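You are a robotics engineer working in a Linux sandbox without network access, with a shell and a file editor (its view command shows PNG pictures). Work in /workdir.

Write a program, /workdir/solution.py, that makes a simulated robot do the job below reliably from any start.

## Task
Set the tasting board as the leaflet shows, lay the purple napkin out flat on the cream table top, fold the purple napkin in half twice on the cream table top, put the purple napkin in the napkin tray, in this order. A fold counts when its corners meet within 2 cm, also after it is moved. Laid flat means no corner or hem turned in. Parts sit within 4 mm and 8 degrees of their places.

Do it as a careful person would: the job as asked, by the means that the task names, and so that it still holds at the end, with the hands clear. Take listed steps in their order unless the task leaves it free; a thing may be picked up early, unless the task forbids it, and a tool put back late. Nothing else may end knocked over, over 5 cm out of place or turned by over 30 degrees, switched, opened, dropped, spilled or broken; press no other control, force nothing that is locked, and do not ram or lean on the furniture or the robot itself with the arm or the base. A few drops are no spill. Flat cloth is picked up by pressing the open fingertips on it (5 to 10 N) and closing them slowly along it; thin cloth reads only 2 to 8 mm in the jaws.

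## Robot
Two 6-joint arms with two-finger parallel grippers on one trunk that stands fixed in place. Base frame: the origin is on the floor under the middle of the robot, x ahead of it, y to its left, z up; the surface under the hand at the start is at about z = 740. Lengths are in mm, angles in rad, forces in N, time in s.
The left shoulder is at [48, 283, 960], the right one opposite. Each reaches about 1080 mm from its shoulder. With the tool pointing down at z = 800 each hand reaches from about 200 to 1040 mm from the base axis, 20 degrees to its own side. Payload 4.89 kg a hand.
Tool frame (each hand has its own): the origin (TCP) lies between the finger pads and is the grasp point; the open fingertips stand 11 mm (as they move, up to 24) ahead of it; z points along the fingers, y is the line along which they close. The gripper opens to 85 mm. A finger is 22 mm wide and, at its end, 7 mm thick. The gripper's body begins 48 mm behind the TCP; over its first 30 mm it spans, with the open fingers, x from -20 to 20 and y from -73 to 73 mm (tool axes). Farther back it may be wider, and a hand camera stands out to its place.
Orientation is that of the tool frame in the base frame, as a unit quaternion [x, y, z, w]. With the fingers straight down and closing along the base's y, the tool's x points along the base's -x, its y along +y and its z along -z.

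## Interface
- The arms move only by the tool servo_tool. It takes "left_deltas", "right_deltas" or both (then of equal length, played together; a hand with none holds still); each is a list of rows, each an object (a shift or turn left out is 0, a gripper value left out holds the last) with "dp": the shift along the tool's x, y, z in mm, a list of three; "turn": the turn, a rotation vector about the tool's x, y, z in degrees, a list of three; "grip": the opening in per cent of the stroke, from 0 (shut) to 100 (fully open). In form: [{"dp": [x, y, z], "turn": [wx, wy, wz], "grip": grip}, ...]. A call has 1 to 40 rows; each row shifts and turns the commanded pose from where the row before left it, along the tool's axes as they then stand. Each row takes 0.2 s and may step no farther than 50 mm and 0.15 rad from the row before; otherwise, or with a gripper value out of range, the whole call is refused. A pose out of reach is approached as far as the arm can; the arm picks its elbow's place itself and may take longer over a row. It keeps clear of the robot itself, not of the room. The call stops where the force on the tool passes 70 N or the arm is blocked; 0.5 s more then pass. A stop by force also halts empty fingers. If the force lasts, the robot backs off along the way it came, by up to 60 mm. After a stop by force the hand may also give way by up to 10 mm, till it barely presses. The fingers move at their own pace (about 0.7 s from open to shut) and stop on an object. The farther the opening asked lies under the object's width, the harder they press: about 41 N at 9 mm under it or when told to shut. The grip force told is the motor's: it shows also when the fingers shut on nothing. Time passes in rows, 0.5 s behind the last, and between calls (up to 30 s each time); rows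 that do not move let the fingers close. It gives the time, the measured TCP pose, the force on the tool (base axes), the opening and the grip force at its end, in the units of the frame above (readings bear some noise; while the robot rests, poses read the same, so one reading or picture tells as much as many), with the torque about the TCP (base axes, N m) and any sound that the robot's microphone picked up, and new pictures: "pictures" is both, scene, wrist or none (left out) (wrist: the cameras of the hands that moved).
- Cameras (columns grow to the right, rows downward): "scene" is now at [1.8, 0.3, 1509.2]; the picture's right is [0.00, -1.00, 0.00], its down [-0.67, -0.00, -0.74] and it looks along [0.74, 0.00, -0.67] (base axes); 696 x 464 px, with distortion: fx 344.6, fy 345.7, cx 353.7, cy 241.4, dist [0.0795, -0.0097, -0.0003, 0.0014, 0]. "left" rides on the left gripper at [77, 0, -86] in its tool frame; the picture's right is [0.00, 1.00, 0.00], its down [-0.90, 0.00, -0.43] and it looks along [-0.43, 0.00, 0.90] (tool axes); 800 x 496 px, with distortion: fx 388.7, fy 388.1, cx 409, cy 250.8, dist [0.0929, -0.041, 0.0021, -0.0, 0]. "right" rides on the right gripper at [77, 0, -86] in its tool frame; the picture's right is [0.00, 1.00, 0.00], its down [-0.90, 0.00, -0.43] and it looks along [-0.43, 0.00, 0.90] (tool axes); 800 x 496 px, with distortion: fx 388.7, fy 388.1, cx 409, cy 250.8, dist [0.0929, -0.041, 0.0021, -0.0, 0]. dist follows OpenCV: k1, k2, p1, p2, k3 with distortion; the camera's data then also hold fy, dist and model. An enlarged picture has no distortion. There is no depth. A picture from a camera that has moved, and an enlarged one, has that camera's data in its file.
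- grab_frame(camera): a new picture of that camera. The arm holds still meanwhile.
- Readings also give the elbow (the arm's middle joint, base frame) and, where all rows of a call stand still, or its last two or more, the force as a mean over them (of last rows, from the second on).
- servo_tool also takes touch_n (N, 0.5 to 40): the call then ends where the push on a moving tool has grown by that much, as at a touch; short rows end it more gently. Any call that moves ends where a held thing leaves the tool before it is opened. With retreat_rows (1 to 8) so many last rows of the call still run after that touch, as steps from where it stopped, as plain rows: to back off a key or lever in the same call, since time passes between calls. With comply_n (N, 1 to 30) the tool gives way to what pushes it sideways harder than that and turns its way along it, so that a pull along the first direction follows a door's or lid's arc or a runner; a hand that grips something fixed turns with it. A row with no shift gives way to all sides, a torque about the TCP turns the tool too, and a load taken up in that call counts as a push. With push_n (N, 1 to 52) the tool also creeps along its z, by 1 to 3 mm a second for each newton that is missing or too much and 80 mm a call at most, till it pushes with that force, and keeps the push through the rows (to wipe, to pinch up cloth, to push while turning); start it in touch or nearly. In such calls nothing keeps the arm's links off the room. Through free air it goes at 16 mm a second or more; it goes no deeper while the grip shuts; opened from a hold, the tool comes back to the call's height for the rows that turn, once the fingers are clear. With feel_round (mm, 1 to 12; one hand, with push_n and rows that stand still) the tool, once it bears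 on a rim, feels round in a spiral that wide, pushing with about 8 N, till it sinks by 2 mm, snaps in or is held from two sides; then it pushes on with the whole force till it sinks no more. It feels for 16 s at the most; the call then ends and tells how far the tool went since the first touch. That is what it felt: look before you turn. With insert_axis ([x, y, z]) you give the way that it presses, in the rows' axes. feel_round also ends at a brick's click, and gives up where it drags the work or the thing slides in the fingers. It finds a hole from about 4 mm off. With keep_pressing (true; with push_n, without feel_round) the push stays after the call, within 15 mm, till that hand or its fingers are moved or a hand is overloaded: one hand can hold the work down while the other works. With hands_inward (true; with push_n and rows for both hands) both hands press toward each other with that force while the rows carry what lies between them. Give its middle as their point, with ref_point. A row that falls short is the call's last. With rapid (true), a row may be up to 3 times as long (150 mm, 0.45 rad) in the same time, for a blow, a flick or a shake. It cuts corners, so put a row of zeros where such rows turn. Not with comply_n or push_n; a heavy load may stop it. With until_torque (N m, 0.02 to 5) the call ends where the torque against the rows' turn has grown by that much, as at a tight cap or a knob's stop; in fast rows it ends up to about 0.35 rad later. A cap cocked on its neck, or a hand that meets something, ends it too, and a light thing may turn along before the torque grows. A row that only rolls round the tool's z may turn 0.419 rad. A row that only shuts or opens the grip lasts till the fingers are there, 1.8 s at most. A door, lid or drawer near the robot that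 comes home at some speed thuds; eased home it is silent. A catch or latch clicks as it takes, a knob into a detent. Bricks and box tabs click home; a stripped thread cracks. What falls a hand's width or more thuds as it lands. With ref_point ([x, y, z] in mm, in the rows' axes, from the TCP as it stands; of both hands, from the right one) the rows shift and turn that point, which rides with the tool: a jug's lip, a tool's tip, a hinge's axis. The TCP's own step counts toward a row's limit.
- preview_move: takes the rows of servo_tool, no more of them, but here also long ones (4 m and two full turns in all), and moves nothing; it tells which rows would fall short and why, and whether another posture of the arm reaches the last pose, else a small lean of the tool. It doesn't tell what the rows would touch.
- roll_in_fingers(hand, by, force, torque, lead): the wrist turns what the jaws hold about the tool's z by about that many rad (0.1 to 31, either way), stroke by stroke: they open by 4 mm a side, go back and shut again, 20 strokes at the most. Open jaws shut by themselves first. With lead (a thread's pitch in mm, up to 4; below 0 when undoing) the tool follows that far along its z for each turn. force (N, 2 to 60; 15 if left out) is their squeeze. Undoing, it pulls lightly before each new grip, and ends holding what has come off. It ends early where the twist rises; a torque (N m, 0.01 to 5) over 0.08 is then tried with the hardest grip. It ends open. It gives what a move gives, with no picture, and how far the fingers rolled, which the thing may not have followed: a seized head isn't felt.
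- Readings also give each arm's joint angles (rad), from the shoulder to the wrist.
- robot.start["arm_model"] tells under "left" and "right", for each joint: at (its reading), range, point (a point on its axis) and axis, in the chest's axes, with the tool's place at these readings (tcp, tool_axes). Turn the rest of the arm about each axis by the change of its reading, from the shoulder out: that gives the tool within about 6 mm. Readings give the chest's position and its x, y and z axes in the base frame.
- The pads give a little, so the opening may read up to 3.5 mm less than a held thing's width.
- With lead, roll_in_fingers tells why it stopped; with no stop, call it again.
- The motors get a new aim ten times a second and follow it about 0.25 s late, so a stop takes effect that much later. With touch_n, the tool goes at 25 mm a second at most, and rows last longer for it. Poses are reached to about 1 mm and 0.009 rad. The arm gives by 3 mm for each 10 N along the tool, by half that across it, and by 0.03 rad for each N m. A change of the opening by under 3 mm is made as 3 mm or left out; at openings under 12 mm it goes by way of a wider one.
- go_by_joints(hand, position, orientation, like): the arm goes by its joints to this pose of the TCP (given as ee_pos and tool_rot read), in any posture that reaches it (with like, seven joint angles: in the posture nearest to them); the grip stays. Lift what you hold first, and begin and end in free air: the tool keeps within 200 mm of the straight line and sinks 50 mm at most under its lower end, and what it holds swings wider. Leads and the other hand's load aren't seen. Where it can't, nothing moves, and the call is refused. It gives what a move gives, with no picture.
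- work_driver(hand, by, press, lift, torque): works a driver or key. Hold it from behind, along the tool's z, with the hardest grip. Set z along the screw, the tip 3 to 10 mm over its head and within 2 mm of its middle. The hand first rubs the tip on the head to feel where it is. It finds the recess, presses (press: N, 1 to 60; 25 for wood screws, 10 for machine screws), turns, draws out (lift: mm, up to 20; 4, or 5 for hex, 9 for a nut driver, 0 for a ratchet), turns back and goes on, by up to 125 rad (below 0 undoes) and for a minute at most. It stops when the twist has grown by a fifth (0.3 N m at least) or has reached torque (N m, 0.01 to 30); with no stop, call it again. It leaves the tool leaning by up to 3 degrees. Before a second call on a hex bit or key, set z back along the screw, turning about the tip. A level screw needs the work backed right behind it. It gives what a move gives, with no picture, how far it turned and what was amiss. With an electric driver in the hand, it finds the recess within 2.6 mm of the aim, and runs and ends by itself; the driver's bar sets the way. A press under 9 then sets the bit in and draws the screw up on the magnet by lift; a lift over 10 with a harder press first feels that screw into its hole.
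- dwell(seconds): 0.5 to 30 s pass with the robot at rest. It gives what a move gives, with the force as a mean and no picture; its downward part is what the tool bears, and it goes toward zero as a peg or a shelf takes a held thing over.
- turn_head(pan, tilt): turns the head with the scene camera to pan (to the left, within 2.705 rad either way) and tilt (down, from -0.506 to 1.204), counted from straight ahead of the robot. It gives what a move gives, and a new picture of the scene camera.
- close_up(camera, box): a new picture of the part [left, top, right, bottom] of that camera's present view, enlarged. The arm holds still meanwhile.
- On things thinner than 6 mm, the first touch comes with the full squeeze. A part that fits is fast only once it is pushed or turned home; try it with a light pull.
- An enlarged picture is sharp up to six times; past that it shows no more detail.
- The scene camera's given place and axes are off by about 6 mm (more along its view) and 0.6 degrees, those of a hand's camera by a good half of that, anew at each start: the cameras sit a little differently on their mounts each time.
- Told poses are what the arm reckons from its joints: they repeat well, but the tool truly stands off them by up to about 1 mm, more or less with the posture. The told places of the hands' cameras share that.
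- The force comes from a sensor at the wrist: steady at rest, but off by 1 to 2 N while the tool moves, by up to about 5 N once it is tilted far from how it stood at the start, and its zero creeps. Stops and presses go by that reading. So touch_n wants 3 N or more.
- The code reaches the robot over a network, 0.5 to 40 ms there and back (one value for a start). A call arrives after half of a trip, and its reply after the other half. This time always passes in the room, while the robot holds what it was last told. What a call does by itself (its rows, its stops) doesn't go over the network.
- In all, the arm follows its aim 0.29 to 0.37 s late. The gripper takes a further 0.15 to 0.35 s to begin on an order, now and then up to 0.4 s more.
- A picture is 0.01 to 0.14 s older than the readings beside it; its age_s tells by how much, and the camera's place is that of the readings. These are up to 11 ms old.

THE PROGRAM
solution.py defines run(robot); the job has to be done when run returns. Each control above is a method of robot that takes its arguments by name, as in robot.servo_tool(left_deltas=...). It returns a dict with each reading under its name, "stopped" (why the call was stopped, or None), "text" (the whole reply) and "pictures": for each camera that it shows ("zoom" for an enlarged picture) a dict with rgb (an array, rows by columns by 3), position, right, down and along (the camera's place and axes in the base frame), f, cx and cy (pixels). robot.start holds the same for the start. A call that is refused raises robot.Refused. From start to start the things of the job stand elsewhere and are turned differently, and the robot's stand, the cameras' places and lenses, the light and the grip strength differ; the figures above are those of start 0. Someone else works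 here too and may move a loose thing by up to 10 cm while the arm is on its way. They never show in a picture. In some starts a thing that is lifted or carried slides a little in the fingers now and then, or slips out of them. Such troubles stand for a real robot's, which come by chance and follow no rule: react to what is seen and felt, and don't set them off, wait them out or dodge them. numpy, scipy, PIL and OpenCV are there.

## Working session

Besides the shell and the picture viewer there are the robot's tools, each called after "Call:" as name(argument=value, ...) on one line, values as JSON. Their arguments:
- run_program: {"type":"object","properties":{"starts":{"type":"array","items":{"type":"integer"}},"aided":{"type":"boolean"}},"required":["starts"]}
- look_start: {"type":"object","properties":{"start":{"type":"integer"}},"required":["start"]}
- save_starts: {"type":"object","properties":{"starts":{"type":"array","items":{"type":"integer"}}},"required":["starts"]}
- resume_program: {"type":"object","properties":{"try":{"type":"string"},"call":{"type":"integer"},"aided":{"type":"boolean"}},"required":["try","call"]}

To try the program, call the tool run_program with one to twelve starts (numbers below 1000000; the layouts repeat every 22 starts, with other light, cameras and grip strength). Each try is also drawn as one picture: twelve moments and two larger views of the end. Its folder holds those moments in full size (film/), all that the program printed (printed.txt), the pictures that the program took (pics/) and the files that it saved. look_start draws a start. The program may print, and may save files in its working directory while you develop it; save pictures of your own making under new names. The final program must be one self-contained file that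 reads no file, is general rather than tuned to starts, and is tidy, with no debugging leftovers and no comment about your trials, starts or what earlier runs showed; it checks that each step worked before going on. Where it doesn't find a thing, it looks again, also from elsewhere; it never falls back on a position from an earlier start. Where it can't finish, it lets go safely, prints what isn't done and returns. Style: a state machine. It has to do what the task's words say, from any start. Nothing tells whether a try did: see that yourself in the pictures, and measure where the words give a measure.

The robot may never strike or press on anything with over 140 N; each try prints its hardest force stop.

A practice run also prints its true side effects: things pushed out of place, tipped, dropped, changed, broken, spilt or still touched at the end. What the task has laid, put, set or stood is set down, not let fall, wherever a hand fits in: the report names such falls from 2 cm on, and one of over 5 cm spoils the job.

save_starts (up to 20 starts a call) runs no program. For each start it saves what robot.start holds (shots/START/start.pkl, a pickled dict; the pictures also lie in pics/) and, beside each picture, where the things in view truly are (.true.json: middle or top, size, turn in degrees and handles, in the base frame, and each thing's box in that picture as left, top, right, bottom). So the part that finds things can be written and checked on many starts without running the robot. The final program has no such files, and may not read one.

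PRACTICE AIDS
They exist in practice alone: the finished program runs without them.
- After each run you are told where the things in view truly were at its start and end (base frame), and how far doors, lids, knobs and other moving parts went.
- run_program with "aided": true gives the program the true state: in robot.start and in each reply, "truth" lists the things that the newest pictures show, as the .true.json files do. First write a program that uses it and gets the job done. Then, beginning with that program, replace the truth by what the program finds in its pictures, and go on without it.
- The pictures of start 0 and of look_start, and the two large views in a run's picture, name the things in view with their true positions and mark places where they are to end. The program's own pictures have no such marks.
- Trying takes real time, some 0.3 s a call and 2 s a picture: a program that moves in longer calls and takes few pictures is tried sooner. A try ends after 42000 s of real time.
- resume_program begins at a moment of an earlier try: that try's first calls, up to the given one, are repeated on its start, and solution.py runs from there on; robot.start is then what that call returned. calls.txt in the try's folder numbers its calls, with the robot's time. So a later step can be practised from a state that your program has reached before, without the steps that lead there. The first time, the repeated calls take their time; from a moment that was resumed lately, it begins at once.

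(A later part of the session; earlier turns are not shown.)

```bash
cd /workdir; cat src/c_look.py src/d_arm.py src/e_plan.py
```

```text
# ------------------------------------------------------------------ seeing the napkin

class Sheet(namedtuple("Sheet", "corners lack bulge")):
    """A four-sided outline. Its corners run far left, near left, near right, far right.

    lack is the most by which the cloth falls short of a corner, bulge how far it strays from a side.
    """

    @property
    def centre(self):
        return self.corners.mean(0)

    @property
    def near(self):
        return self.corners[1:3]

    @property
    def far(self):
        return self.corners[[0, 3]]

    @property
    def depths(self):
        return length(self.far - self.near)

    @property
    def widths(self):
        return length(self.corners[[0, 1]] - self.corners[[3, 2]])

    def misfit(self, depth, width):
        return abs(np.r_[self.depths - depth, self.widths - width]).max()


def table_front(view, guess, y):
    """The x of the table's front edge beside this y, or None."""
    xs = guess + np.arange(-24, 24, 0.5)
    pixels = view.pixels(raised(np.stack(np.meshgrid(xs, y + np.arange(-300, 301, 5)), -1), TABLE))
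    light = view.read(view.light, pixels, np.nan)
    rise = np.nan_to_num(light[:, 8:] - light[:, :-8])
    clear = (rise.max(1) > 0.15) & (light[:, -1] > 0.6) & (view.read(view.mask("purple"), pixels).max(1) == 0)
    if clear.sum() < 8:
        return None
    weights = np.maximum(rise[clear] - 0.6 * rise[clear].max(1)[:, None], 0)
    return np.median(weights @ xs[4:-4] / weights.sum(1))


def cloth_outline(view, around, z=TABLE + 2):
    """The outline of the purple cloth on the level z, anticlockwise in steps of 1 mm, or None."""
    steps = np.arange(-330.0, 330.0)
    grid = np.stack(np.meshgrid(steps, steps, indexing="ij"), -1) + around[:2]
    tint = view.saturation * (along(view.hue) @ along(np.mean(HUES["purple"][:2])))
    purple = view.mask("purple")
    if purple.sum() < 300:
        return None
    inside = view.read(cv2.dilate(np.uint8(purple), np.ones((5, 5))) * tint, view.pixels(raised(grid, z)))
    inside = cv2.morphologyEx(np.uint8(inside > 0.4 * np.median(tint[purple])), cv2.MORPH_CLOSE, np.ones((3, 3)))
    contours = cv2.findContours(inside, cv2.RETR_EXTERNAL, cv2.CHAIN_APPROX_NONE)[0]
    cells = max(contours, key=cv2.contourArea, default=np.zeros((1, 1, 2), np.int32))[:, 0]
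    if cv2.contourArea(cells) < 5000:
        return None
    outline = grid[cells[:, 1], cells[:, 0]]
    outline = np.mean([np.roll(outline, shift, 0) for shift in range(-2, 3)], 0)
    way = np.r_[0, np.cumsum(length(np.diff(outline, axis=0)))]
    outline = np.stack([np.interp(np.arange(0, way[-1]), way, part) for part in outline.T], 1)
    return outline if cv2.contourArea(np.float32(outline), oriented=True) > 0 else outline[::-1]


def in_full_view(view, outline, z):
    """Tells whether the view shows what lies all round the outline."""
    return len(outline) > 0 and view.visible(view.pixels(raised(outline[::4, None] + circle(6)[::6], z))).all()


def straight_part(points):
    """Middle, direction and greatest deviation of the line through points."""
    middle = points.mean(0)
    direction = np.linalg.svd(points - middle, full_matrices=False)[2][0]
    direction *= np.sign(direction @ (points[-1] - points[0]))
    return middle, direction, abs((points - middle) @ turned(direction, 90)).max()


def crossing(first, second):
    """Where two lines, each a point and a direction, meet."""
    steps = np.linalg.lstsq(np.c_[first[1], -second[1]], second[0] - first[0], rcond=None)[0]
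    return first[0] + steps[0] * first[1]


def four_sided(outline):
    yaw = wrap(cv2.minAreaRect(np.float32(outline))[2], 90)
    rings = [np.roll(outline, -np.argmax(outline @ diagonal), 0) for diagonal in along(yaw + np.arange(45, 360, 90))]
    corners = np.array([crossing(straight_part(ring[-85:-22]), straight_part(ring[22:85])) for ring in rings])
    corners = np.clip(corners, outline.min(0) - 100, outline.max(0) + 100)
    away = length(outline[:, None] - corners)
    strays = length(outline[::3, None] - traced(corners, 2)).min(1)
    return Sheet(corners, away.min(0).max(), strays[away[::3].min(1) > 22].max(initial=0))


def near_hem(outline):
    """The stretch of the outline, from left to right, that looks most like a whole hem facing the robot."""
    bends, turns = (wrap(heading(np.roll(outline, -span, 0) - outline) - heading(outline - np.roll(outline, span, 0)))
                    for span in (12, 35))
    tips = np.flatnonzero((bends > 18) & (bends == np.max([np.roll(bends, i) for i in range(-10, 11)], 0)))
    options = [(-np.inf, np.roll(outline, 100 - outline[:, 0].argmin(), 0)[:200])]
    for first, last in permutations(tips, 2):
        steps = (first + np.arange((last - first) % len(outline) + 1)) % len(outline)
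        arc = outline[steps]
        if 90 < len(arc) < NAPKIN + 35 and length(arc[-1] - arc[0]) > 80:
            hull = np.int32(np.sort(cv2.convexHull(np.float32(arc), returnPoints=False).ravel()))
            hull = np.unique(np.r_[0, hull, len(arc) - 1])
            dent = max(((arc[a:b + 1] - arc[a]) @ turned(unit(arc[b] - arc[a]), 90)).max() for a, b in zip(hull, hull[1:]))
            options.append((min(len(arc), NAPKIN) + np.minimum(bends[[first, last]], 80).sum()
                            - 7 * max(dent - 7, 0) - 3.5 * max(turns[steps[55:-55]].max(initial=0) - 62, 0)
                            + 170 * unit(arc[0] - arc[-1])[1], arc))
    return max(options, key=lambda option: option[0])[1]


def inward(outline, tip):
    """The way from a tip of the outline into the cloth."""
    ring = np.roll(outline, -length(outline - tip).argmin(), 0)
    return turned(unit(ring[14] - ring[-14]), 90)


# ------------------------------------------------------------------ the arms

SHOULDERS = {"left": np.array([60.0, 420.0]), "right": np.array([60.0, -420.0])}
SHOULDER_HEIGHT, ARM_LENGTH, WRIST_OFFSET, WRIST_LINK, TOOL_LENGTH = 960.0, 810.0, 134.0, 100.0, 266.0
TIP_AHEAD, STROKE = 24.0, 85.0
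FREE_HEIGHT = TABLE + 130                 # fingertips pass over everything at this height
DOWN = Rotation.from_quat([0, 1, 0, 0])
Block = namedtuple("Block", "pose size radius top")


class Pose(namedtuple("Pose", "tip yaw lean")):
    """A hand: the place of its shut fingertips, its turn, and how its fingers lean from straight down.

    At yaw 0 the fingers close along y and the camera is on the robot's side.
    """

    @property
    def rotation(self):
        lean = Rotation.from_rotvec(np.radians([self.lean[1], -self.lean[0], 0]))
        return lean * Rotation.from_euler("z", self.yaw, degrees=True) * DOWN

    @property
    def axis(self):
        tilt = np.radians(length(self.lean))
        return np.r_[np.sin(tilt) * unit(self.lean), -np.cos(tilt)]

    def at(self, place=None, z=None):
        return self._replace(tip=raised(self.tip if place is None else place, self.tip[2] if z is None else z))

    def toward(self, other, share):
        return Pose(*(a + (b - a) * share for a, b in zip(self, other)))


def hand_pose(place, z, yaw=0.0, lean=(0, 0)):
    return Pose(raised(place, z), float(yaw), np.array(lean, float))


def overreach(hand, pose):
    """By how much a pose lies beyond the arm's reach; negative within it."""
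    wrist = pose.tip - TOOL_LENGTH * pose.axis
    out = wrist[:2] - SHOULDERS[hand]
    span = np.sqrt(max(out @ out - WRIST_OFFSET ** 2, 1.0))
    plane = heading(out) + SIDE[hand] * np.degrees(np.arctan2(WRIST_OFFSET, span))
    link = WRIST_LINK * unit([-pose.axis[2], pose.axis[:2] @ along(plane)])
    return length(np.array([span, wrist[2] - SHOULDER_HEIGHT]) - link) - ARM_LENGTH


def within_reach(hand, pose):
    """The pose, leaning outward as far as the arm needs to get there."""
    outward = unit(pose.tip[:2] - SHOULDERS[hand])
    for tilt in range(0, 46):
        leaning = pose._replace(lean=pose.lean + tilt * outward)
        if overreach(hand, leaning) < -6:
            break
    return leaning


def fingers_ahead(opening):
    """How far the fingertips stand ahead of the tool's origin; they draw back as they open."""
    return 10.5 + 57 * (np.sqrt(1 - ((opening / 2 - 5) / 57) ** 2) - 0.755)


def hand_points(pose, opening):
    """Points on the underside of the fingers, the gripper's body and its camera."""
    half, tip = opening / 2, fingers_ahead(opening)
    rings = ((11, half, tip), (11, half + 8, tip), (11, half + 13, tip - 18), (14, half + 24, tip - 40),
             (20, 0, -48), (20, 37, -48), (20, 73, -48))
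    points = [(x * wide, y * out, z) for wide, out, z in rings for x in (-1, 0, 1) for y in (-1, 1)]
    points += [(x, y, -68) for x in (55, 100) for y in (-25, 25)]
    return pose.tip + pose.rotation.apply(np.array(points) - [0, 0, TIP_AHEAD])


def clearance(points, blocks):
    """Least sideways distance of 3-D points from the blocks that reach up to them."""
    least = np.inf
    for block in blocks:
        low = points[points[:, 2] < block.top + 4]
        if len(low):
            least = min(least, gap(low, block.pose, block.size).min() - block.radius)
    return least


def other(hand):
    return HANDS[1 - HANDS.index(hand)]


class Arms:
    """Moves the hands along paths of Poses and takes pictures."""

    def __init__(self, robot):
        self.robot, self.reading = robot, robot.start
        self.sunk = dict.fromkeys(HANDS, 0.0)
        self.mount = {hand: np.zeros(3) for hand in HANDS}

    def pose(self, hand):
        rotation = Rotation.from_quat(self.reading[hand + "_tool_rot"])
        axis = rotation.apply([0, 0, 1])
        tip = np.array(self.reading[hand + "_ee_pos"]) + TIP_AHEAD * axis
        lean = np.degrees(np.arccos(np.clip(-axis[2], -1, 1))) * unit(axis[:2])
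        yaw = np.degrees((Pose(tip, 0, lean).rotation.inv() * rotation).as_rotvec()[2])
        return Pose(tip, nearest(-yaw, heading(tip[:2] - SHOULDERS[hand]), 360), lean)

    def width(self, hand):
        return self.reading[hand + "_grip_width"]

    def holds(self, hand, least, most):
        return least < self.width(hand) < most and self.reading[hand + "_grasp_force"] > 8

    def servo(self, rows, **options):
        """Play rows of the tool's own steps; tells whether they ran to their end."""
        self.reading = self.robot.servo_tool(**{hand + "_deltas": rows[hand] for hand in rows}, **options)
        for hand in rows:
            self.sunk[hand] = 0.3 * options.get("push_n", 0)
        return not self.reading["stopped"]

    def follow(self, paths, step=48.0, grip=None, **options):
        """Lead each hand through its Poses, the hands in time with each other."""
        now = {hand: self.pose(hand) for hand in paths}
        now = {hand: pose._replace(tip=pose.tip + self.sunk[hand] * pose.axis) for hand, pose in now.items()}
        rows = {hand: [] for hand in paths}
        for goals in zip(*paths.values()):
            legs = {hand: (now[hand], goal) for hand, goal in zip(paths, goals)}
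            turns = {hand: abs(b.yaw - a.yaw) + length(b.lean - a.lean) for hand, (a, b) in legs.items()}
            count = int(max(max(length(b.tip - a.tip) / min(step, 45), turns[hand] / 8)
                            for hand, (a, b) in legs.items())) + 1
            for i, (hand, (a, b)) in product(range(count), legs.items()):
                before, after = now[hand], a.toward(b, (i + 1) / count)
                shift = after.tip - before.tip - TIP_AHEAD * (after.axis - before.axis)
                rows[hand].append({"dp": before.rotation.inv().apply(shift).tolist(),
                                   "turn": np.degrees((before.rotation.inv() * after.rotation).as_rotvec()).tolist(),
                                   **({} if grip is None else {"grip": 100 * grip / STROKE})})
                now[hand] = after
        total = len(rows[next(iter(rows))])
        return all(self.servo({hand: rows[hand][i:i + 40] for hand in rows}, **options) for i in range(0, total, 40))

    def move(self, hand, *poses, **options):
        return self.follow({hand: poses}, **options)

    def settle(self, hand, pose, slack=1.8):
        """Take out what is left of the way to a pose."""
        now = self.pose(hand)
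        if length(now.tip - pose.tip) > slack or abs(now.yaw - pose.yaw) + length(now.lean - pose.lean) > 1:
            self.move(hand, pose, step=10)

    def travel(self, goals, height=FREE_HEIGHT, **options):
        """Take each hand up, over and down to its pose."""
        def high(hand, pose):
            return within_reach(hand, pose.at(z=max(pose.tip[2], height)))

        return self.follow({hand: [high(hand, self.pose(hand)), high(hand, goal), goal]
                            for hand, goal in goals.items()}, **options)

    @staticmethod
    def home(hand):
        return hand_pose((560, SIDE[hand] * 470), TABLE + 260)

    def park(self, *hands):
        away = {hand: self.home(hand) for hand in hands if length(self.pose(hand).tip - self.home(hand).tip) > 10}
        if away:
            self.travel(away)

    def grip(self, hand, opening):
        self.servo({hand: [{"grip": 100 * opening / STROKE}]})

    def view(self, hand, picture):
        return View(picture, self.pose(hand).rotation.apply(self.mount[hand]))

    def picture(self, camera):
        if camera == "scene":
            return self.robot.grab_frame(camera=camera)["pictures"][camera]
        self.servo({camera: [{}]}, pictures="wrist")
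        return self.reading["pictures"][camera]

    def look(self, hand):
        return self.view(hand, self.picture(hand))

    def enlarged(self, camera, view, pixels, margin):
        """A close-up of the part of a camera's view that holds these pixels."""
        size = np.array(view.light.shape[::-1])
        box = np.r_[np.clip(pixels.min(0) - margin, 0, size - 20), np.clip(pixels.max(0) + margin, 20, size)]
        picture = self.robot.close_up(camera=camera, box=[int(value) for value in box])["pictures"]["zoom"]
        return View(picture) if camera == "scene" else self.view(camera, picture)


# ------------------------------------------------------------------ planning the board's way

WEBS = {0.0: 66, 75.0: 66, -75.0: 66, 141.0: 50, -141.0: 50}      # walls beside the wells: opening to take them
WEB_DIP = 8.5
TILTS = (0, 10, -10, 20, -20, 30, -30, 38, -38, 45, -45)
Hold = namedtuple("Hold", "hand web tilt")


def board_hand(board, hold, lift=0.0):
    """The hand that holds a wall of the board, leaning across it, its lowest corner dipped in a well."""
    tilt = np.radians(max(abs(hold.tilt), 1e-3))
    ahead, behind = min(WEB_DIP / np.tan(tilt), 22 * np.cos(tilt)), WEB_DIP * np.tan(tilt)
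    across = WELL_LINE + np.sign(hold.tilt) * (11 * np.cos(tilt) - (ahead - behind) / 2)
    return hand_pose(placed((hold.web, across), board), BOARD_TOP - WEB_DIP + 11 * np.sin(tilt) + lift,
                     board[2] + 90, hold.tilt * along(board[2] + 90))


def board_way(start, end, count=10):
    return np.linspace(start, np.r_[end[:2], nearest(end[2], start[2])], count)


def holds_along(way, holds, lift=0.0):
    """The first of the holds that can take the board at the way's start and lead it to the end."""
    for hold in holds:
        if all(overreach(hold.hand, board_hand(board, hold, height)) < -3
               for board, height in ((way[0], max(lift, 25)), (way[-1], max(lift, 25)), (way[len(way) // 2], lift))):
            return hold
    return None


def board_room(board, blocks, table):
    """Least distance of the board from the blocks and from the table's edges."""
    outline = placed(traced(rectangle(BOARD_SIZE), 15), board)
    inside = min((gap(block.pose[:2], board, BOARD_SIZE) - block.radius for block in blocks), default=np.inf)
    return min(clearance(raised(outline, TABLE), blocks), inside, -gap(outline, table, TABLE_SIZE).max())


def plan_slide(board, blocks, table, carry, holds):
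    """A hold and a straight way that slide the board to where the carrying hold reaches it best."""
    def cost(pose):
        return (max(min(overreach(hold.hand, board_hand(pose, hold, 90)) for hold in carry), -12)
                + 0.04 * length(pose[:2] - board[:2]) + 0.15 * abs(pose[2] - board[2]))

    steps = product(range(-140, 21, 20), range(-240, 81, 20), range(-50, 51, 10))
    margin = min(board_room(board, blocks, table) - 3, 14)
    for end in sorted((board + step for step in steps), key=cost):
        if cost(end) > cost(board) - 5:
            break
        way = board_way(board, end)
        if all(board_room(pose, blocks, table) > margin for pose in way[::-1]):
            hold = holds_along(way, holds)
            if hold:
                return hold, way
    return None
```

```bash
cd /workdir; cat src/f_job.py
```

```text
# ------------------------------------------------------------------ the job

class Scene:
    """What is known of the things on the table, and the ways of looking for them."""

    SURVEY = ((660, 470, 0), (780, 400, 0), (800, 170, 0), (670, 90, 0))      # x, y to the own side, yaw

    def __init__(self, arms):
        self.arms = arms
        self.table = self.board = self.holder = self.tray = self.heap = None
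        self.front = self.lane = None             # x of the table's edge, y of the napkin's work place
        self.cups, self.signs = {}, {}            # loose ones, by colour
        self.set_cups, self.set_signs = {}, {}    # colours on the board, by seat

    def look_round(self, hand, shift=0.0):
        shots = []
        self.arms.park(other(hand))
        for x, y, yaw in self.SURVEY:
            pose = hand_pose((x + 0.3 * shift, SIDE[hand] * y + shift), TABLE + 290, yaw + 0.4 * shift)
            self.arms.travel({hand: within_reach(hand, pose)}, grip=STROKE)
            picture = self.arms.picture(hand)
            shots.append((picture, self.arms.pose(hand).rotation))
        error = mount_error([View(picture) for picture, _ in shots], shots[-1][1], self.arms.width(hand))
        log("mount", hand, error) #DBG
        if error is not None:
            self.arms.mount[hand] = error
        return [View(picture, rotation.apply(self.arms.mount[hand])) for picture, rotation in shots]

    def survey(self):
        """Look at the whole table and find everything that is not set yet."""
        for shift in (0, -50, 50):
            views = self.look_round("left", shift) + self.look_round("right", shift)
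            missing = self.take_stock(views)
            if not missing:
                return
        raise Stuck("not found: " + ", ".join(missing))

    def take_stock(self, views):
        if self.table is None:
            self.table = find_table(views)
        self.tray = find_tray(views, self.table)
        self.heap = GRID[table_chart(views, "purple", TABLE + 15, self.table) > 0]
        board = find_board(views, self.table)
        if board is not None and self.set_signs and self.board is not None:
            board[2] = nearest(board[2], self.board[2])
        self.board = board
        self.holder = find_holder(views, self.table, self.board)
        things = {"tray": self.tray, "board": self.board, "sign holder": self.holder}
        if self.holder is not None:
            self.signs = {colour: find_sign(views, colour, self.holder)
                          for colour in COLOURS if colour not in self.set_signs.values()}
        things.update({colour + " sign": pose for colour, pose in self.signs.items()})
        self.signs = {colour: pose for colour, pose in self.signs.items() if pose is not None}
        self.hide_signs(views)
        self.cups = {}
        for colour in COLOURS:
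            if colour not in self.set_cups.values():
                things[colour + " cup"] = place = find_cup(views, colour, self.table, self.cups.values())
                if place is not None:
                    self.cups[colour] = place
        return [name for name, pose in things.items() if pose is None] + ["napkin"] * (len(self.heap) < 100)

    def seat(self, seat, line):
        return np.r_[placed((seat, line), self.board), self.board[2]]

    def hide_signs(self, views):
        shapes = [placed(sign_shape(HOLDER_FLOOR), pose) for pose in self.signs.values()]
        if self.board is not None:
            shapes += [placed(sign_shape(BOARD_TOP - SEAT_DEPTH), self.seat(seat, SLOT_LINE)) for seat in self.set_signs]
        for view, shape in product(views, shapes):
            view.hide(shape)

    def blocks(self, *without):
        """The things that stand on the table, as obstacles."""
        foot = BOARD_TOP - SEAT_DEPTH
        blocks = {"tray": Block(self.tray, TRAY_SIZE, 0, TRAY_TOP), "board": Block(self.board, BOARD_SIZE, 0, BOARD_TOP),
                  "holder": Block(self.holder, HOLDER_SIZE, 0, TABLE + 16)}
        for colour, place in self.cups.items():
            blocks[colour + " cup"] = Block(np.r_[place, 0], (0, 0), CUP_RADIUS, TABLE + CUP_HEIGHT + 2)
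        for colour, pose in self.signs.items():
            blocks[colour + " sign"] = Block(pose, SIGN_SIZE, 0, HOLDER_FLOOR + SIGN_HEIGHT)
        for seat, colour in self.set_cups.items():
            blocks[colour + " cup"] = Block(self.seat(seat, WELL_LINE), (0, 0), CUP_RADIUS, foot + CUP_HEIGHT + 2)
        for seat, colour in self.set_signs.items():
            blocks[colour + " sign"] = Block(self.seat(seat, SLOT_LINE), SIGN_SIZE, 0, foot + SIGN_HEIGHT)
        if len(self.heap):
            centre, size, yaw = cv2.minAreaRect(np.float32(self.heap))
            blocks["napkin"] = Block(np.r_[centre, yaw], size, 0, TABLE + 66)
        return [block for name, block in blocks.items() if name not in without]

    def height_over(self, points, margin, *without):
        """Height of the tallest thing within the margin of these points."""
        return max([TABLE] + [block.top for block in self.blocks(*without)
                              if gap(points, block.pose, block.size).min() - block.radius < margin])

    def see_board(self, hand):
        """Look at the board again from where the hand is; tells whether it was where expected."""
        views = [self.arms.look(hand)]
        self.hide_signs(views)
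        for seat in self.set_cups:
            views[0].hide(placed(cup_shape(BOARD_TOP - SEAT_DEPTH), self.seat(seat, WELL_LINE)))
        board = fit_board(views, self.board)
        if board is None:
            return False
        shift, self.board = length(board[:2] - self.board[:2]), board
        return shift < 12

    def see_board_anew(self, hand):
        """Search all that the hand's camera shows for the board."""
        board = find_board([self.arms.look(hand)], self.table)
        if board is not None:
            self.board = np.r_[board[:2], nearest(board[2], self.board[2])]
        return board is not None

    def see_holder(self, hand):
        views = [self.arms.look(hand)]
        holder = fit_holder(views, self.holder)
        if holder is None:
            holder = find_holder(views, self.table, self.board)
        if holder is not None:
            self.holder = holder
        return holder is not None

    def see_sign(self, hand, colour):
        views = [self.arms.look(hand)]
        holder = fit_holder(views, self.holder)
        pose = None if holder is None else find_sign(views, colour, holder)
        if pose is not None:
            self.holder, self.signs[colour] = holder, pose
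        return pose is not None

    def see_cup(self, hand, colour):
        views = [self.arms.look(hand)]
        self.hide_signs(views)
        place = find_cup(views, colour, self.table, [place for name, place in self.cups.items() if name != colour])
        if place is None:
            return False
        shift, self.cups[colour] = length(place - self.cups[colour]), place
        return shift < 15

    def way_to_slot(self, hand, seat, foot):
        """The shift that takes a held sign, standing on the board near foot, over its slot."""
        view = self.arms.look(hand)
        slot = self.seat(seat, SLOT_LINE)
        outward = along(nearest(slot[2], heading(view.origin[:2] - foot)))
        slot_end = strip_end(view, slot[:2] + outward * SLOT_SIZE[0] / 2, outward, SLOT_SIZE[1])
        sign_end = strip_end(view, foot + outward * SIGN_SIZE[0] / 2, outward, SIGN_SIZE[1])
        return slot_end - sign_end - outward * (SLOT_SIZE[0] - SIGN_SIZE[0]) / 2

    def see_front(self):
        """Find the table's front edge from close by."""
        guess = self.table[0] - TABLE_SIZE[0] / 2
        for y in self.lane + np.array([0, 150, -150]):
            self.arms.travel({"left": hand_pose((guess + 85, y), TABLE + 95)}, grip=STROKE)
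            self.front = table_front(self.arms.look("left"), guess, y)
            log("FRONT", self.front) #DBG
            if self.front is not None:
                return
        raise Stuck("the table's edge is not found")

    def see_napkin(self, around=None, z=TABLE + 2):
        """Look straight down on the napkin; gives its whole outline."""
        around = np.array([self.front + NAPKIN / 2, self.lane]) if around is None else around
        for _ in range(4):
            above = within_reach("left", hand_pose(around - [60, 0], TABLE + 360))
            self.arms.travel({"left": above, "right": self.arms.home("right")}, TABLE + 200, grip=STROKE)
            view = self.arms.look("left")
            outline = cloth_outline(view, around, z)
            debug_napkin(outline) #DBG
            if outline is None:
                self.survey()
                around = self.heap.mean(0)
            elif in_full_view(view, outline[outline[:, 0] > self.front + 15], z):
                seen = table_front(view, self.front, around[1])
                return outline + [0 if seen is None else self.front - seen, 0]
            else:
                around = np.maximum(outline.mean(0) + [40, 0], [self.front + NAPKIN / 2, -np.inf])
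        raise Stuck("the napkin is not in full view")

    def see_tray(self, hand):
        view = self.arms.look(hand)
        view.hidden |= cv2.dilate(np.uint8(view.mask("purple")), np.ones((9, 9)))
        tray = find_tray([view], self.table)
        if tray is not None:
            self.tray = tray
        return tray is not None


class BoardWork:
    """The states that set the tasting board. Each returns the next state."""

    CARRY = [Hold("right", 0.0, tilt) for tilt in TILTS if abs(tilt) <= 30]
    SLIDE = sorted((Hold(*parts) for parts in product(HANDS[::-1], WEBS, TILTS)),
                   key=lambda hold: abs(hold.tilt) + 0.2 * abs(hold.web))

    def survey(self):
        self.count("look over the table", 12)
        self.scene.survey()
        return self.next_on_board if self.orders else self.read_leaflet

    def read_leaflet(self):
        self.arms.park(*HANDS)
        back = self.scene.table[0] + TABLE_SIZE[0] / 2 + 70
        for shift in (0, 250, -250, 500, -500):
            wide = View(self.arms.picture("scene"))
            y = self.scene.table[1] + shift
            region = wide.pixels([[back, y + 260, TABLE + 330], [back, y - 260, TABLE + 20]])
            view = self.arms.enlarged("scene", wide, region, 0)
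            corners = find_plan(view)
            if corners is not None:
                view = self.arms.enlarged("scene", wide, wide.pixels(view.origin + 1e3 * view.rays(corners)), 25)
                corners = find_plan(view)
            self.orders = None if corners is None else read_plan(view, corners)
            log("leaflet", self.orders) #DBG
            if self.orders:
                return self.next_on_board
        raise Stuck("the leaflet cannot be read")

    def next_on_board(self):
        scene = self.scene
        if not scene.set_signs and not self.board_at_hand():
            return self.clear_place
        if len(scene.set_signs) < len(SEATS):
            return self.set_sign
        return self.set_cup if len(scene.set_cups) < len(SEATS) else self.check_board

    # -- bringing the board to the front right, where the hand reaches it and the napkin has room

    def board_at_hand(self):
        board, table = self.scene.board, self.scene.table
        return board[0] < table[0] - 80 and board[1] < table[1] - 400

    def board_place(self):
        """The place for the board, and the cups that stand in its way."""
        scene, options = self.scene, []
        fixed = scene.blocks("board", *(colour + " cup" for colour in COLOURS))
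        for x, y, yaw in product(range(-218, -99, 10), range(-500, -429, 10), range(-110, -69, 10)):
            pose = np.array([scene.table[0] + x, scene.table[1] + y, yaw])
            if gap(placed(rectangle(BOARD_SIZE), pose), scene.table, TABLE_SIZE).max() < -19:
                cups = [colour for colour, place in scene.cups.items() if gap(place, pose, BOARD_SIZE) < CUP_RADIUS + 24]
                room = min(clearance(raised(placed(traced(rectangle(BOARD_SIZE), 15), pose), TABLE), fixed), 35)
                options.append((100 * len(cups) - 20 * room + 0.5 * y + 0.1 * x + abs(yaw + 90), pose, cups))
        return min(options, key=lambda option: option[0])[1:]

    def clear_place(self):
        scene = self.scene
        place, cups = self.board_place()
        if not cups:
            return self.fetch_board
        self.count("make room for the board", 10)
        colour = cups[0]
        spots = GRID[::3, ::3].reshape(-1, 2)
        blocks = scene.blocks(colour + " cup") + [Block(place, BOARD_SIZE, 0, BOARD_TOP)]
        room = np.min([gap(spots, block.pose, block.size) - block.radius for block in blocks]
                      + [10 - gap(spots, scene.table, TABLE_SIZE)], 0)
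        cost = (length(spots - scene.cups[colour]) - 12 * np.minimum(room, 66)
                + 20 * np.maximum(length(spots - SHOULDERS["right"]) - 830, 0))
        spot = spots[cost.argmin()]
        held = self.take_cup(colour)
        if held is None:
            return self.survey
        target = held.at(spot)
        if not self.carry(target, CUP_HEIGHT - self.CUP_DIP, 45, colour + " cup"):
            return self.lost
        self.lower(target, 22)
        self.let_go(62, 35)
        scene.cups[colour] = spot
        return self.clear_place

    def take_board(self, hold):
        """Look at the board from close by and grip it; tells whether the hand holds it."""
        arms, scene, hand = self.arms, self.scene, hold.hand
        arms.park(other(hand))
        planned = scene.board
        grip = self.board_grip(hold, planned)
        arms.travel({hand: within_reach(hand, grip._replace(tip=grip.tip - [40, 0, -110], lean=grip.lean * 0))}, grip=STROKE)
        if not scene.see_board(hand):
            return False
        grip = self.board_grip(hold, scene.board)
        arms.move(hand, within_reach(hand, grip.at(z=FREE_HEIGHT)), grip.at(z=grip.tip[2] + 25), grip=WEBS[hold.web])
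        arms.settle(hand, grip.at(z=grip.tip[2] + 25))
        if arms.move(hand, grip, touch_n=8):
            arms.grip(hand, 0)
            if arms.holds(hand, *((12, 23) if abs(hold.web) > 100 else (26, 42))):
                return True
        self.let_go(WEBS[hold.web], 25, hand)
        return False

    @staticmethod
    def board_grip(hold, board, lift=0.0, wish=0.0):
        pose = board_hand(board, hold, lift)
        return pose._replace(yaw=nearest(pose.yaw, wish))

    def lead_board(self, hold, way, lift):
        path = [self.board_grip(hold, way[0], lift, self.arms.pose(hold.hand).yaw)]
        for board in way[1:]:
            path.append(self.board_grip(hold, board, lift, path[-1].yaw))
        return self.arms.move(hold.hand, *path, step=25 if lift else 14), path[-1]

    def fetch_board(self):
        self.count("bring the board within reach", 10)
        scene = self.scene
        way = board_way(scene.board, self.board_place()[0])
        swept = np.vstack([placed(traced(rectangle(BOARD_SIZE), 20), pose) for pose in board_way(way[0], way[-1], 25)])
        lift = scene.height_over(swept, 15, "board") - TABLE + 16
        hold = holds_along(way, self.CARRY, lift)
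        log("carry", hold, lift, way[0], way[-1]) #DBG
        if hold is None:
            return self.slide_board
        if not self.take_board(hold):
            return self.survey
        way = board_way(scene.board, way[-1])
        arrived, end = self.lead_board(hold, way, lift)
        if not arrived:
            return self.lost
        self.lower(end.at(z=end.tip[2] - lift), 15)
        self.let_go(WEBS[hold.web], 25)
        scene.board = way[-1]
        self.arms.travel({"right": hand_pose(scene.board[:2], TABLE + 190)}, grip=STROKE)
        return self.next_on_board if scene.see_board("right") else self.survey

    def slide_board(self):
        scene = self.scene
        plan = plan_slide(scene.board, scene.blocks("board"), scene.table, self.CARRY, self.SLIDE)
        log("slide", plan and (plan[0], plan[1][0], plan[1][-1])) #DBG
        if plan is None:
            raise Stuck("the board is out of reach")
        hold, way = plan
        if not self.take_board(hold):
            return self.survey
        _, end = self.lead_board(hold, board_way(scene.board, way[-1]), 0.0)
        self.let_go(WEBS[hold.web], 25, hold.hand)
        scene.board = way[-1]
        above = hand_pose(scene.board[:2] - [120, 0], TABLE + 170)
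        self.arms.travel({hold.hand: within_reach(hold.hand, above)}, grip=STROKE)
        return self.fetch_board if scene.see_board(hold.hand) else self.survey

    # -- what the right hand does with signs and cups

    CUP_DIP, SIGN_DIP = 26.0, 42.0        # how far the fingertips reach down beside them

    def carry(self, target, hanging, margin, name):
        """Take what the hand holds to above the target, no higher than the things on the way ask for."""
        now = self.arms.pose("right")
        poses = [now.toward(target, share) for share in np.linspace(0, 1, int(length(target.tip - now.tip) / 25) + 2)]
        tops = np.array([self.scene.height_over(pose.tip[None], margin + 25, name) for pose in poses])
        heights = np.maximum.accumulate(np.maximum(tops + hanging + np.where(tops > TABLE, 24, 12), now.tip[2]))
        path = [within_reach("right", pose.at(z=z)) for pose, z in zip(poses, heights)]
        return self.lead(path[:1], 10) and self.lead(path, 28)

    def lead(self, path, step):
        """Move what the right hand holds; tells whether it is still held."""
        width = self.arms.width("right")
        return self.arms.move("right", *path, step=step) and self.arms.holds("right", width - 3, width + 3)

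    def lower(self, pose, above, force=5, step=2.5):
        """Go down to the pose, the last part by touch; tells how far above it the hand stopped."""
        start = pose.at(z=min(pose.tip[2] + above, self.arms.pose("right").tip[2]))
        self.arms.move("right", start, step=15)
        self.arms.settle("right", start)
        self.arms.move("right", pose.at(z=pose.tip[2] - 4), step=step, touch_n=force)
        return self.arms.pose("right").tip[2] - pose.tip[2]

    def let_go(self, opening, rise, hand="right"):
        self.arms.grip(hand, opening)
        now = self.arms.pose(hand)
        self.arms.move(hand, now.at(z=now.tip[2] + rise), step=15)

    def lost(self):
        """Something has left the fingers: open them and look over the table again."""
        self.let_go(50, 40)
        return self.survey

    def best_grip(self, place, z, yaws, opening, name):
        """The most upright grip with one of these yaws that the arm reaches and the fingers have room for."""
        blocks, options = self.scene.blocks(name), []
        for yaw, tilt in product(yaws, (0, 6, -6, 12, -12, 18, -18, 25, -25)):
            pose = hand_pose(place, z, yaw, tilt * along(yaw))
            if overreach("right", pose.at(z=z + 35)) < -2:
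                room = clearance(hand_points(pose, opening), blocks)
                options.append((abs(tilt) + 0.03 * abs(yaw) - 4 * min(room, 12), pose))
        if not options:
            raise Stuck("the " + name + " is out of reach")
        return min(options, key=lambda option: option[0])[1]

    def take_cup(self, colour):
        """Look at a cup from above and grip it; gives the hand's pose, or None."""
        arms, scene = self.arms, self.scene
        arms.park("left")
        z = TABLE + CUP_HEIGHT - self.CUP_DIP
        grip = self.best_grip(scene.cups[colour], z, range(-90, 91, 10), 66, colour + " cup")
        arms.travel({"right": within_reach("right", grip.at(z=FREE_HEIGHT))}, grip=STROKE)
        if not scene.see_cup("right", colour):
            return None
        grip = grip.at(scene.cups[colour])
        arms.move("right", grip.at(z=z + 30), grip=66, step=25)
        arms.settle("right", grip.at(z=z + 30))
        if arms.move("right", grip, touch_n=5):
            arms.grip("right", 2 * CUP_RADIUS - 5)
            if arms.holds("right", 2 * CUP_RADIUS - 4.5, 2 * CUP_RADIUS + 3):
                return grip
        self.let_go(66, 35)
        return None

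    def set_sign(self):
        self.count("set the signs", 12)
        arms, scene = self.arms, self.scene
        seat, colour = next(pair for pair in zip(SEATS, self.orders[0]) if pair[0] not in scene.set_signs)
        arms.park("left")
        sign = scene.signs[colour]
        facing = hand_pose(sign[:2] - turned((0, 25), sign[2]), FREE_HEIGHT, sign[2] + 90)
        arms.travel({"right": within_reach("right", facing)}, grip=STROKE)
        if not scene.see_sign("right", colour):
            return self.survey
        sign = scene.signs[colour]
        turn = wrap(scene.board[2] - sign[2])
        yaws = [yaw for yaw in (sign[2], sign[2] + 180) if abs(nearest(yaw + turn, 0, 360)) < 150]
        grip = self.best_grip(sign[:2], HOLDER_FLOOR + SIGN_HEIGHT - self.SIGN_DIP, yaws, 24, colour + " sign")
        above = grip.at(z=grip.tip[2] + self.SIGN_DIP + 7)
        arms.move("right", within_reach("right", grip.at(z=FREE_HEIGHT)), above, grip=24)
        arms.settle("right", above)
        if arms.move("right", grip, touch_n=5):
            arms.settle("right", grip)
            arms.grip("right", 0)
        if not arms.holds("right", 1, 7):
            return self.lost
        del scene.signs[colour]

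        def in_slot(aside=0.0):
            slot = scene.seat(seat, SLOT_LINE - aside)
            turn = wrap(slot[2] - sign[2])
            yaw = nearest(grip.yaw + turn, 0, 360)
            return hand_pose(slot[:2] + aside * along(yaw), BOARD_TOP - SEAT_DEPTH + SIGN_HEIGHT - self.SIGN_DIP,
                             yaw, turned(grip.lean, turn))

        if not (self.lead([grip.at(z=grip.tip[2] + 14)], 5)
                and self.carry(in_slot(), SIGN_HEIGHT - self.SIGN_DIP, 30, colour + " sign")):
            return self.lost
        if not scene.see_board("right") and not scene.see_board_anew("right"):
            raise Stuck("the board is not found")
        if not self.insert_sign(seat, in_slot(7.5)):
            return self.lost
        self.let_go(24, self.SIGN_DIP + 10)
        scene.set_signs[seat] = colour
        return self.next_on_board

    def insert_sign(self, seat, beside):
        """Stand the held sign beside its slot, see the way from there and sink it in; False if it is lost."""
        arms = self.arms
        for nudge in ((0, 0), (0, 0), (0, 0.6), (0, -0.6), (0.8, 0), (-0.8, 0), (0, 1.2), (0, -1.2)):
            self.lower(beside.at(z=beside.tip[2] + SEAT_DEPTH), 24, 4)
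            stand = arms.pose("right")
            way = self.scene.way_to_slot("right", seat, stand.tip[:2]) + turned(nudge, beside.yaw)
            over = beside.at(stand.tip[:2] + way, stand.tip[2] + 3)
            if not self.lead([stand.at(z=over.tip[2]), over], 4):
                return False
            arms.settle("right", over, 0.3)
            arms.move("right", over.at(z=stand.tip[2] - SEAT_DEPTH - 3), step=1.5, touch_n=4)
            sunk = stand.tip[2] - arms.pose("right").tip[2]
            log("SIGN stand", stand.tip[2] - beside.tip[2] - SEAT_DEPTH, "way", way, "sunk", sunk, "off", arms.pose("right").tip[:2] - over.tip[:2]) #DBG
            if not arms.holds("right", 1, 7):
                return False
            if sunk > SEAT_DEPTH - 3:
                return True
            self.lead([arms.pose("right").at(z=stand.tip[2] + 5)], 5)
        raise Stuck("a sign does not go into its slot")

    def set_cup(self):
        self.count("set the cups", 12)
        arms, scene = self.arms, self.scene
        seat, colour = next(pair for pair in zip(SEATS, self.orders[1]) if pair[0] not in scene.set_cups)
        grip = self.take_cup(colour)
        if grip is None:
            return self.survey
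        del scene.cups[colour]

        def in_well():
            well = scene.seat(seat, WELL_LINE)
            yaw = nearest(well[2] + 90, 0)
            return hand_pose(well[:2], grip.tip[2] + BOARD_TOP - SEAT_DEPTH - TABLE, yaw, turned(grip.lean, yaw - grip.yaw))

        if not self.carry(in_well(), CUP_HEIGHT - self.CUP_DIP, 45, colour + " cup"):
            return self.lost
        if not scene.see_board("right") and not scene.see_board_anew("right"):
            raise Stuck("the board is not found")
        short = self.lower(in_well(), SEAT_DEPTH + 22, step=3)
        log("CUP short", short) #DBG
        self.let_go(60, self.CUP_DIP + 15)
        scene.set_cups[seat] = colour
        return self.next_on_board

    def check_board(self):
        self.scene.survey()
        self.done.add(SET)
        return self.make_room
```

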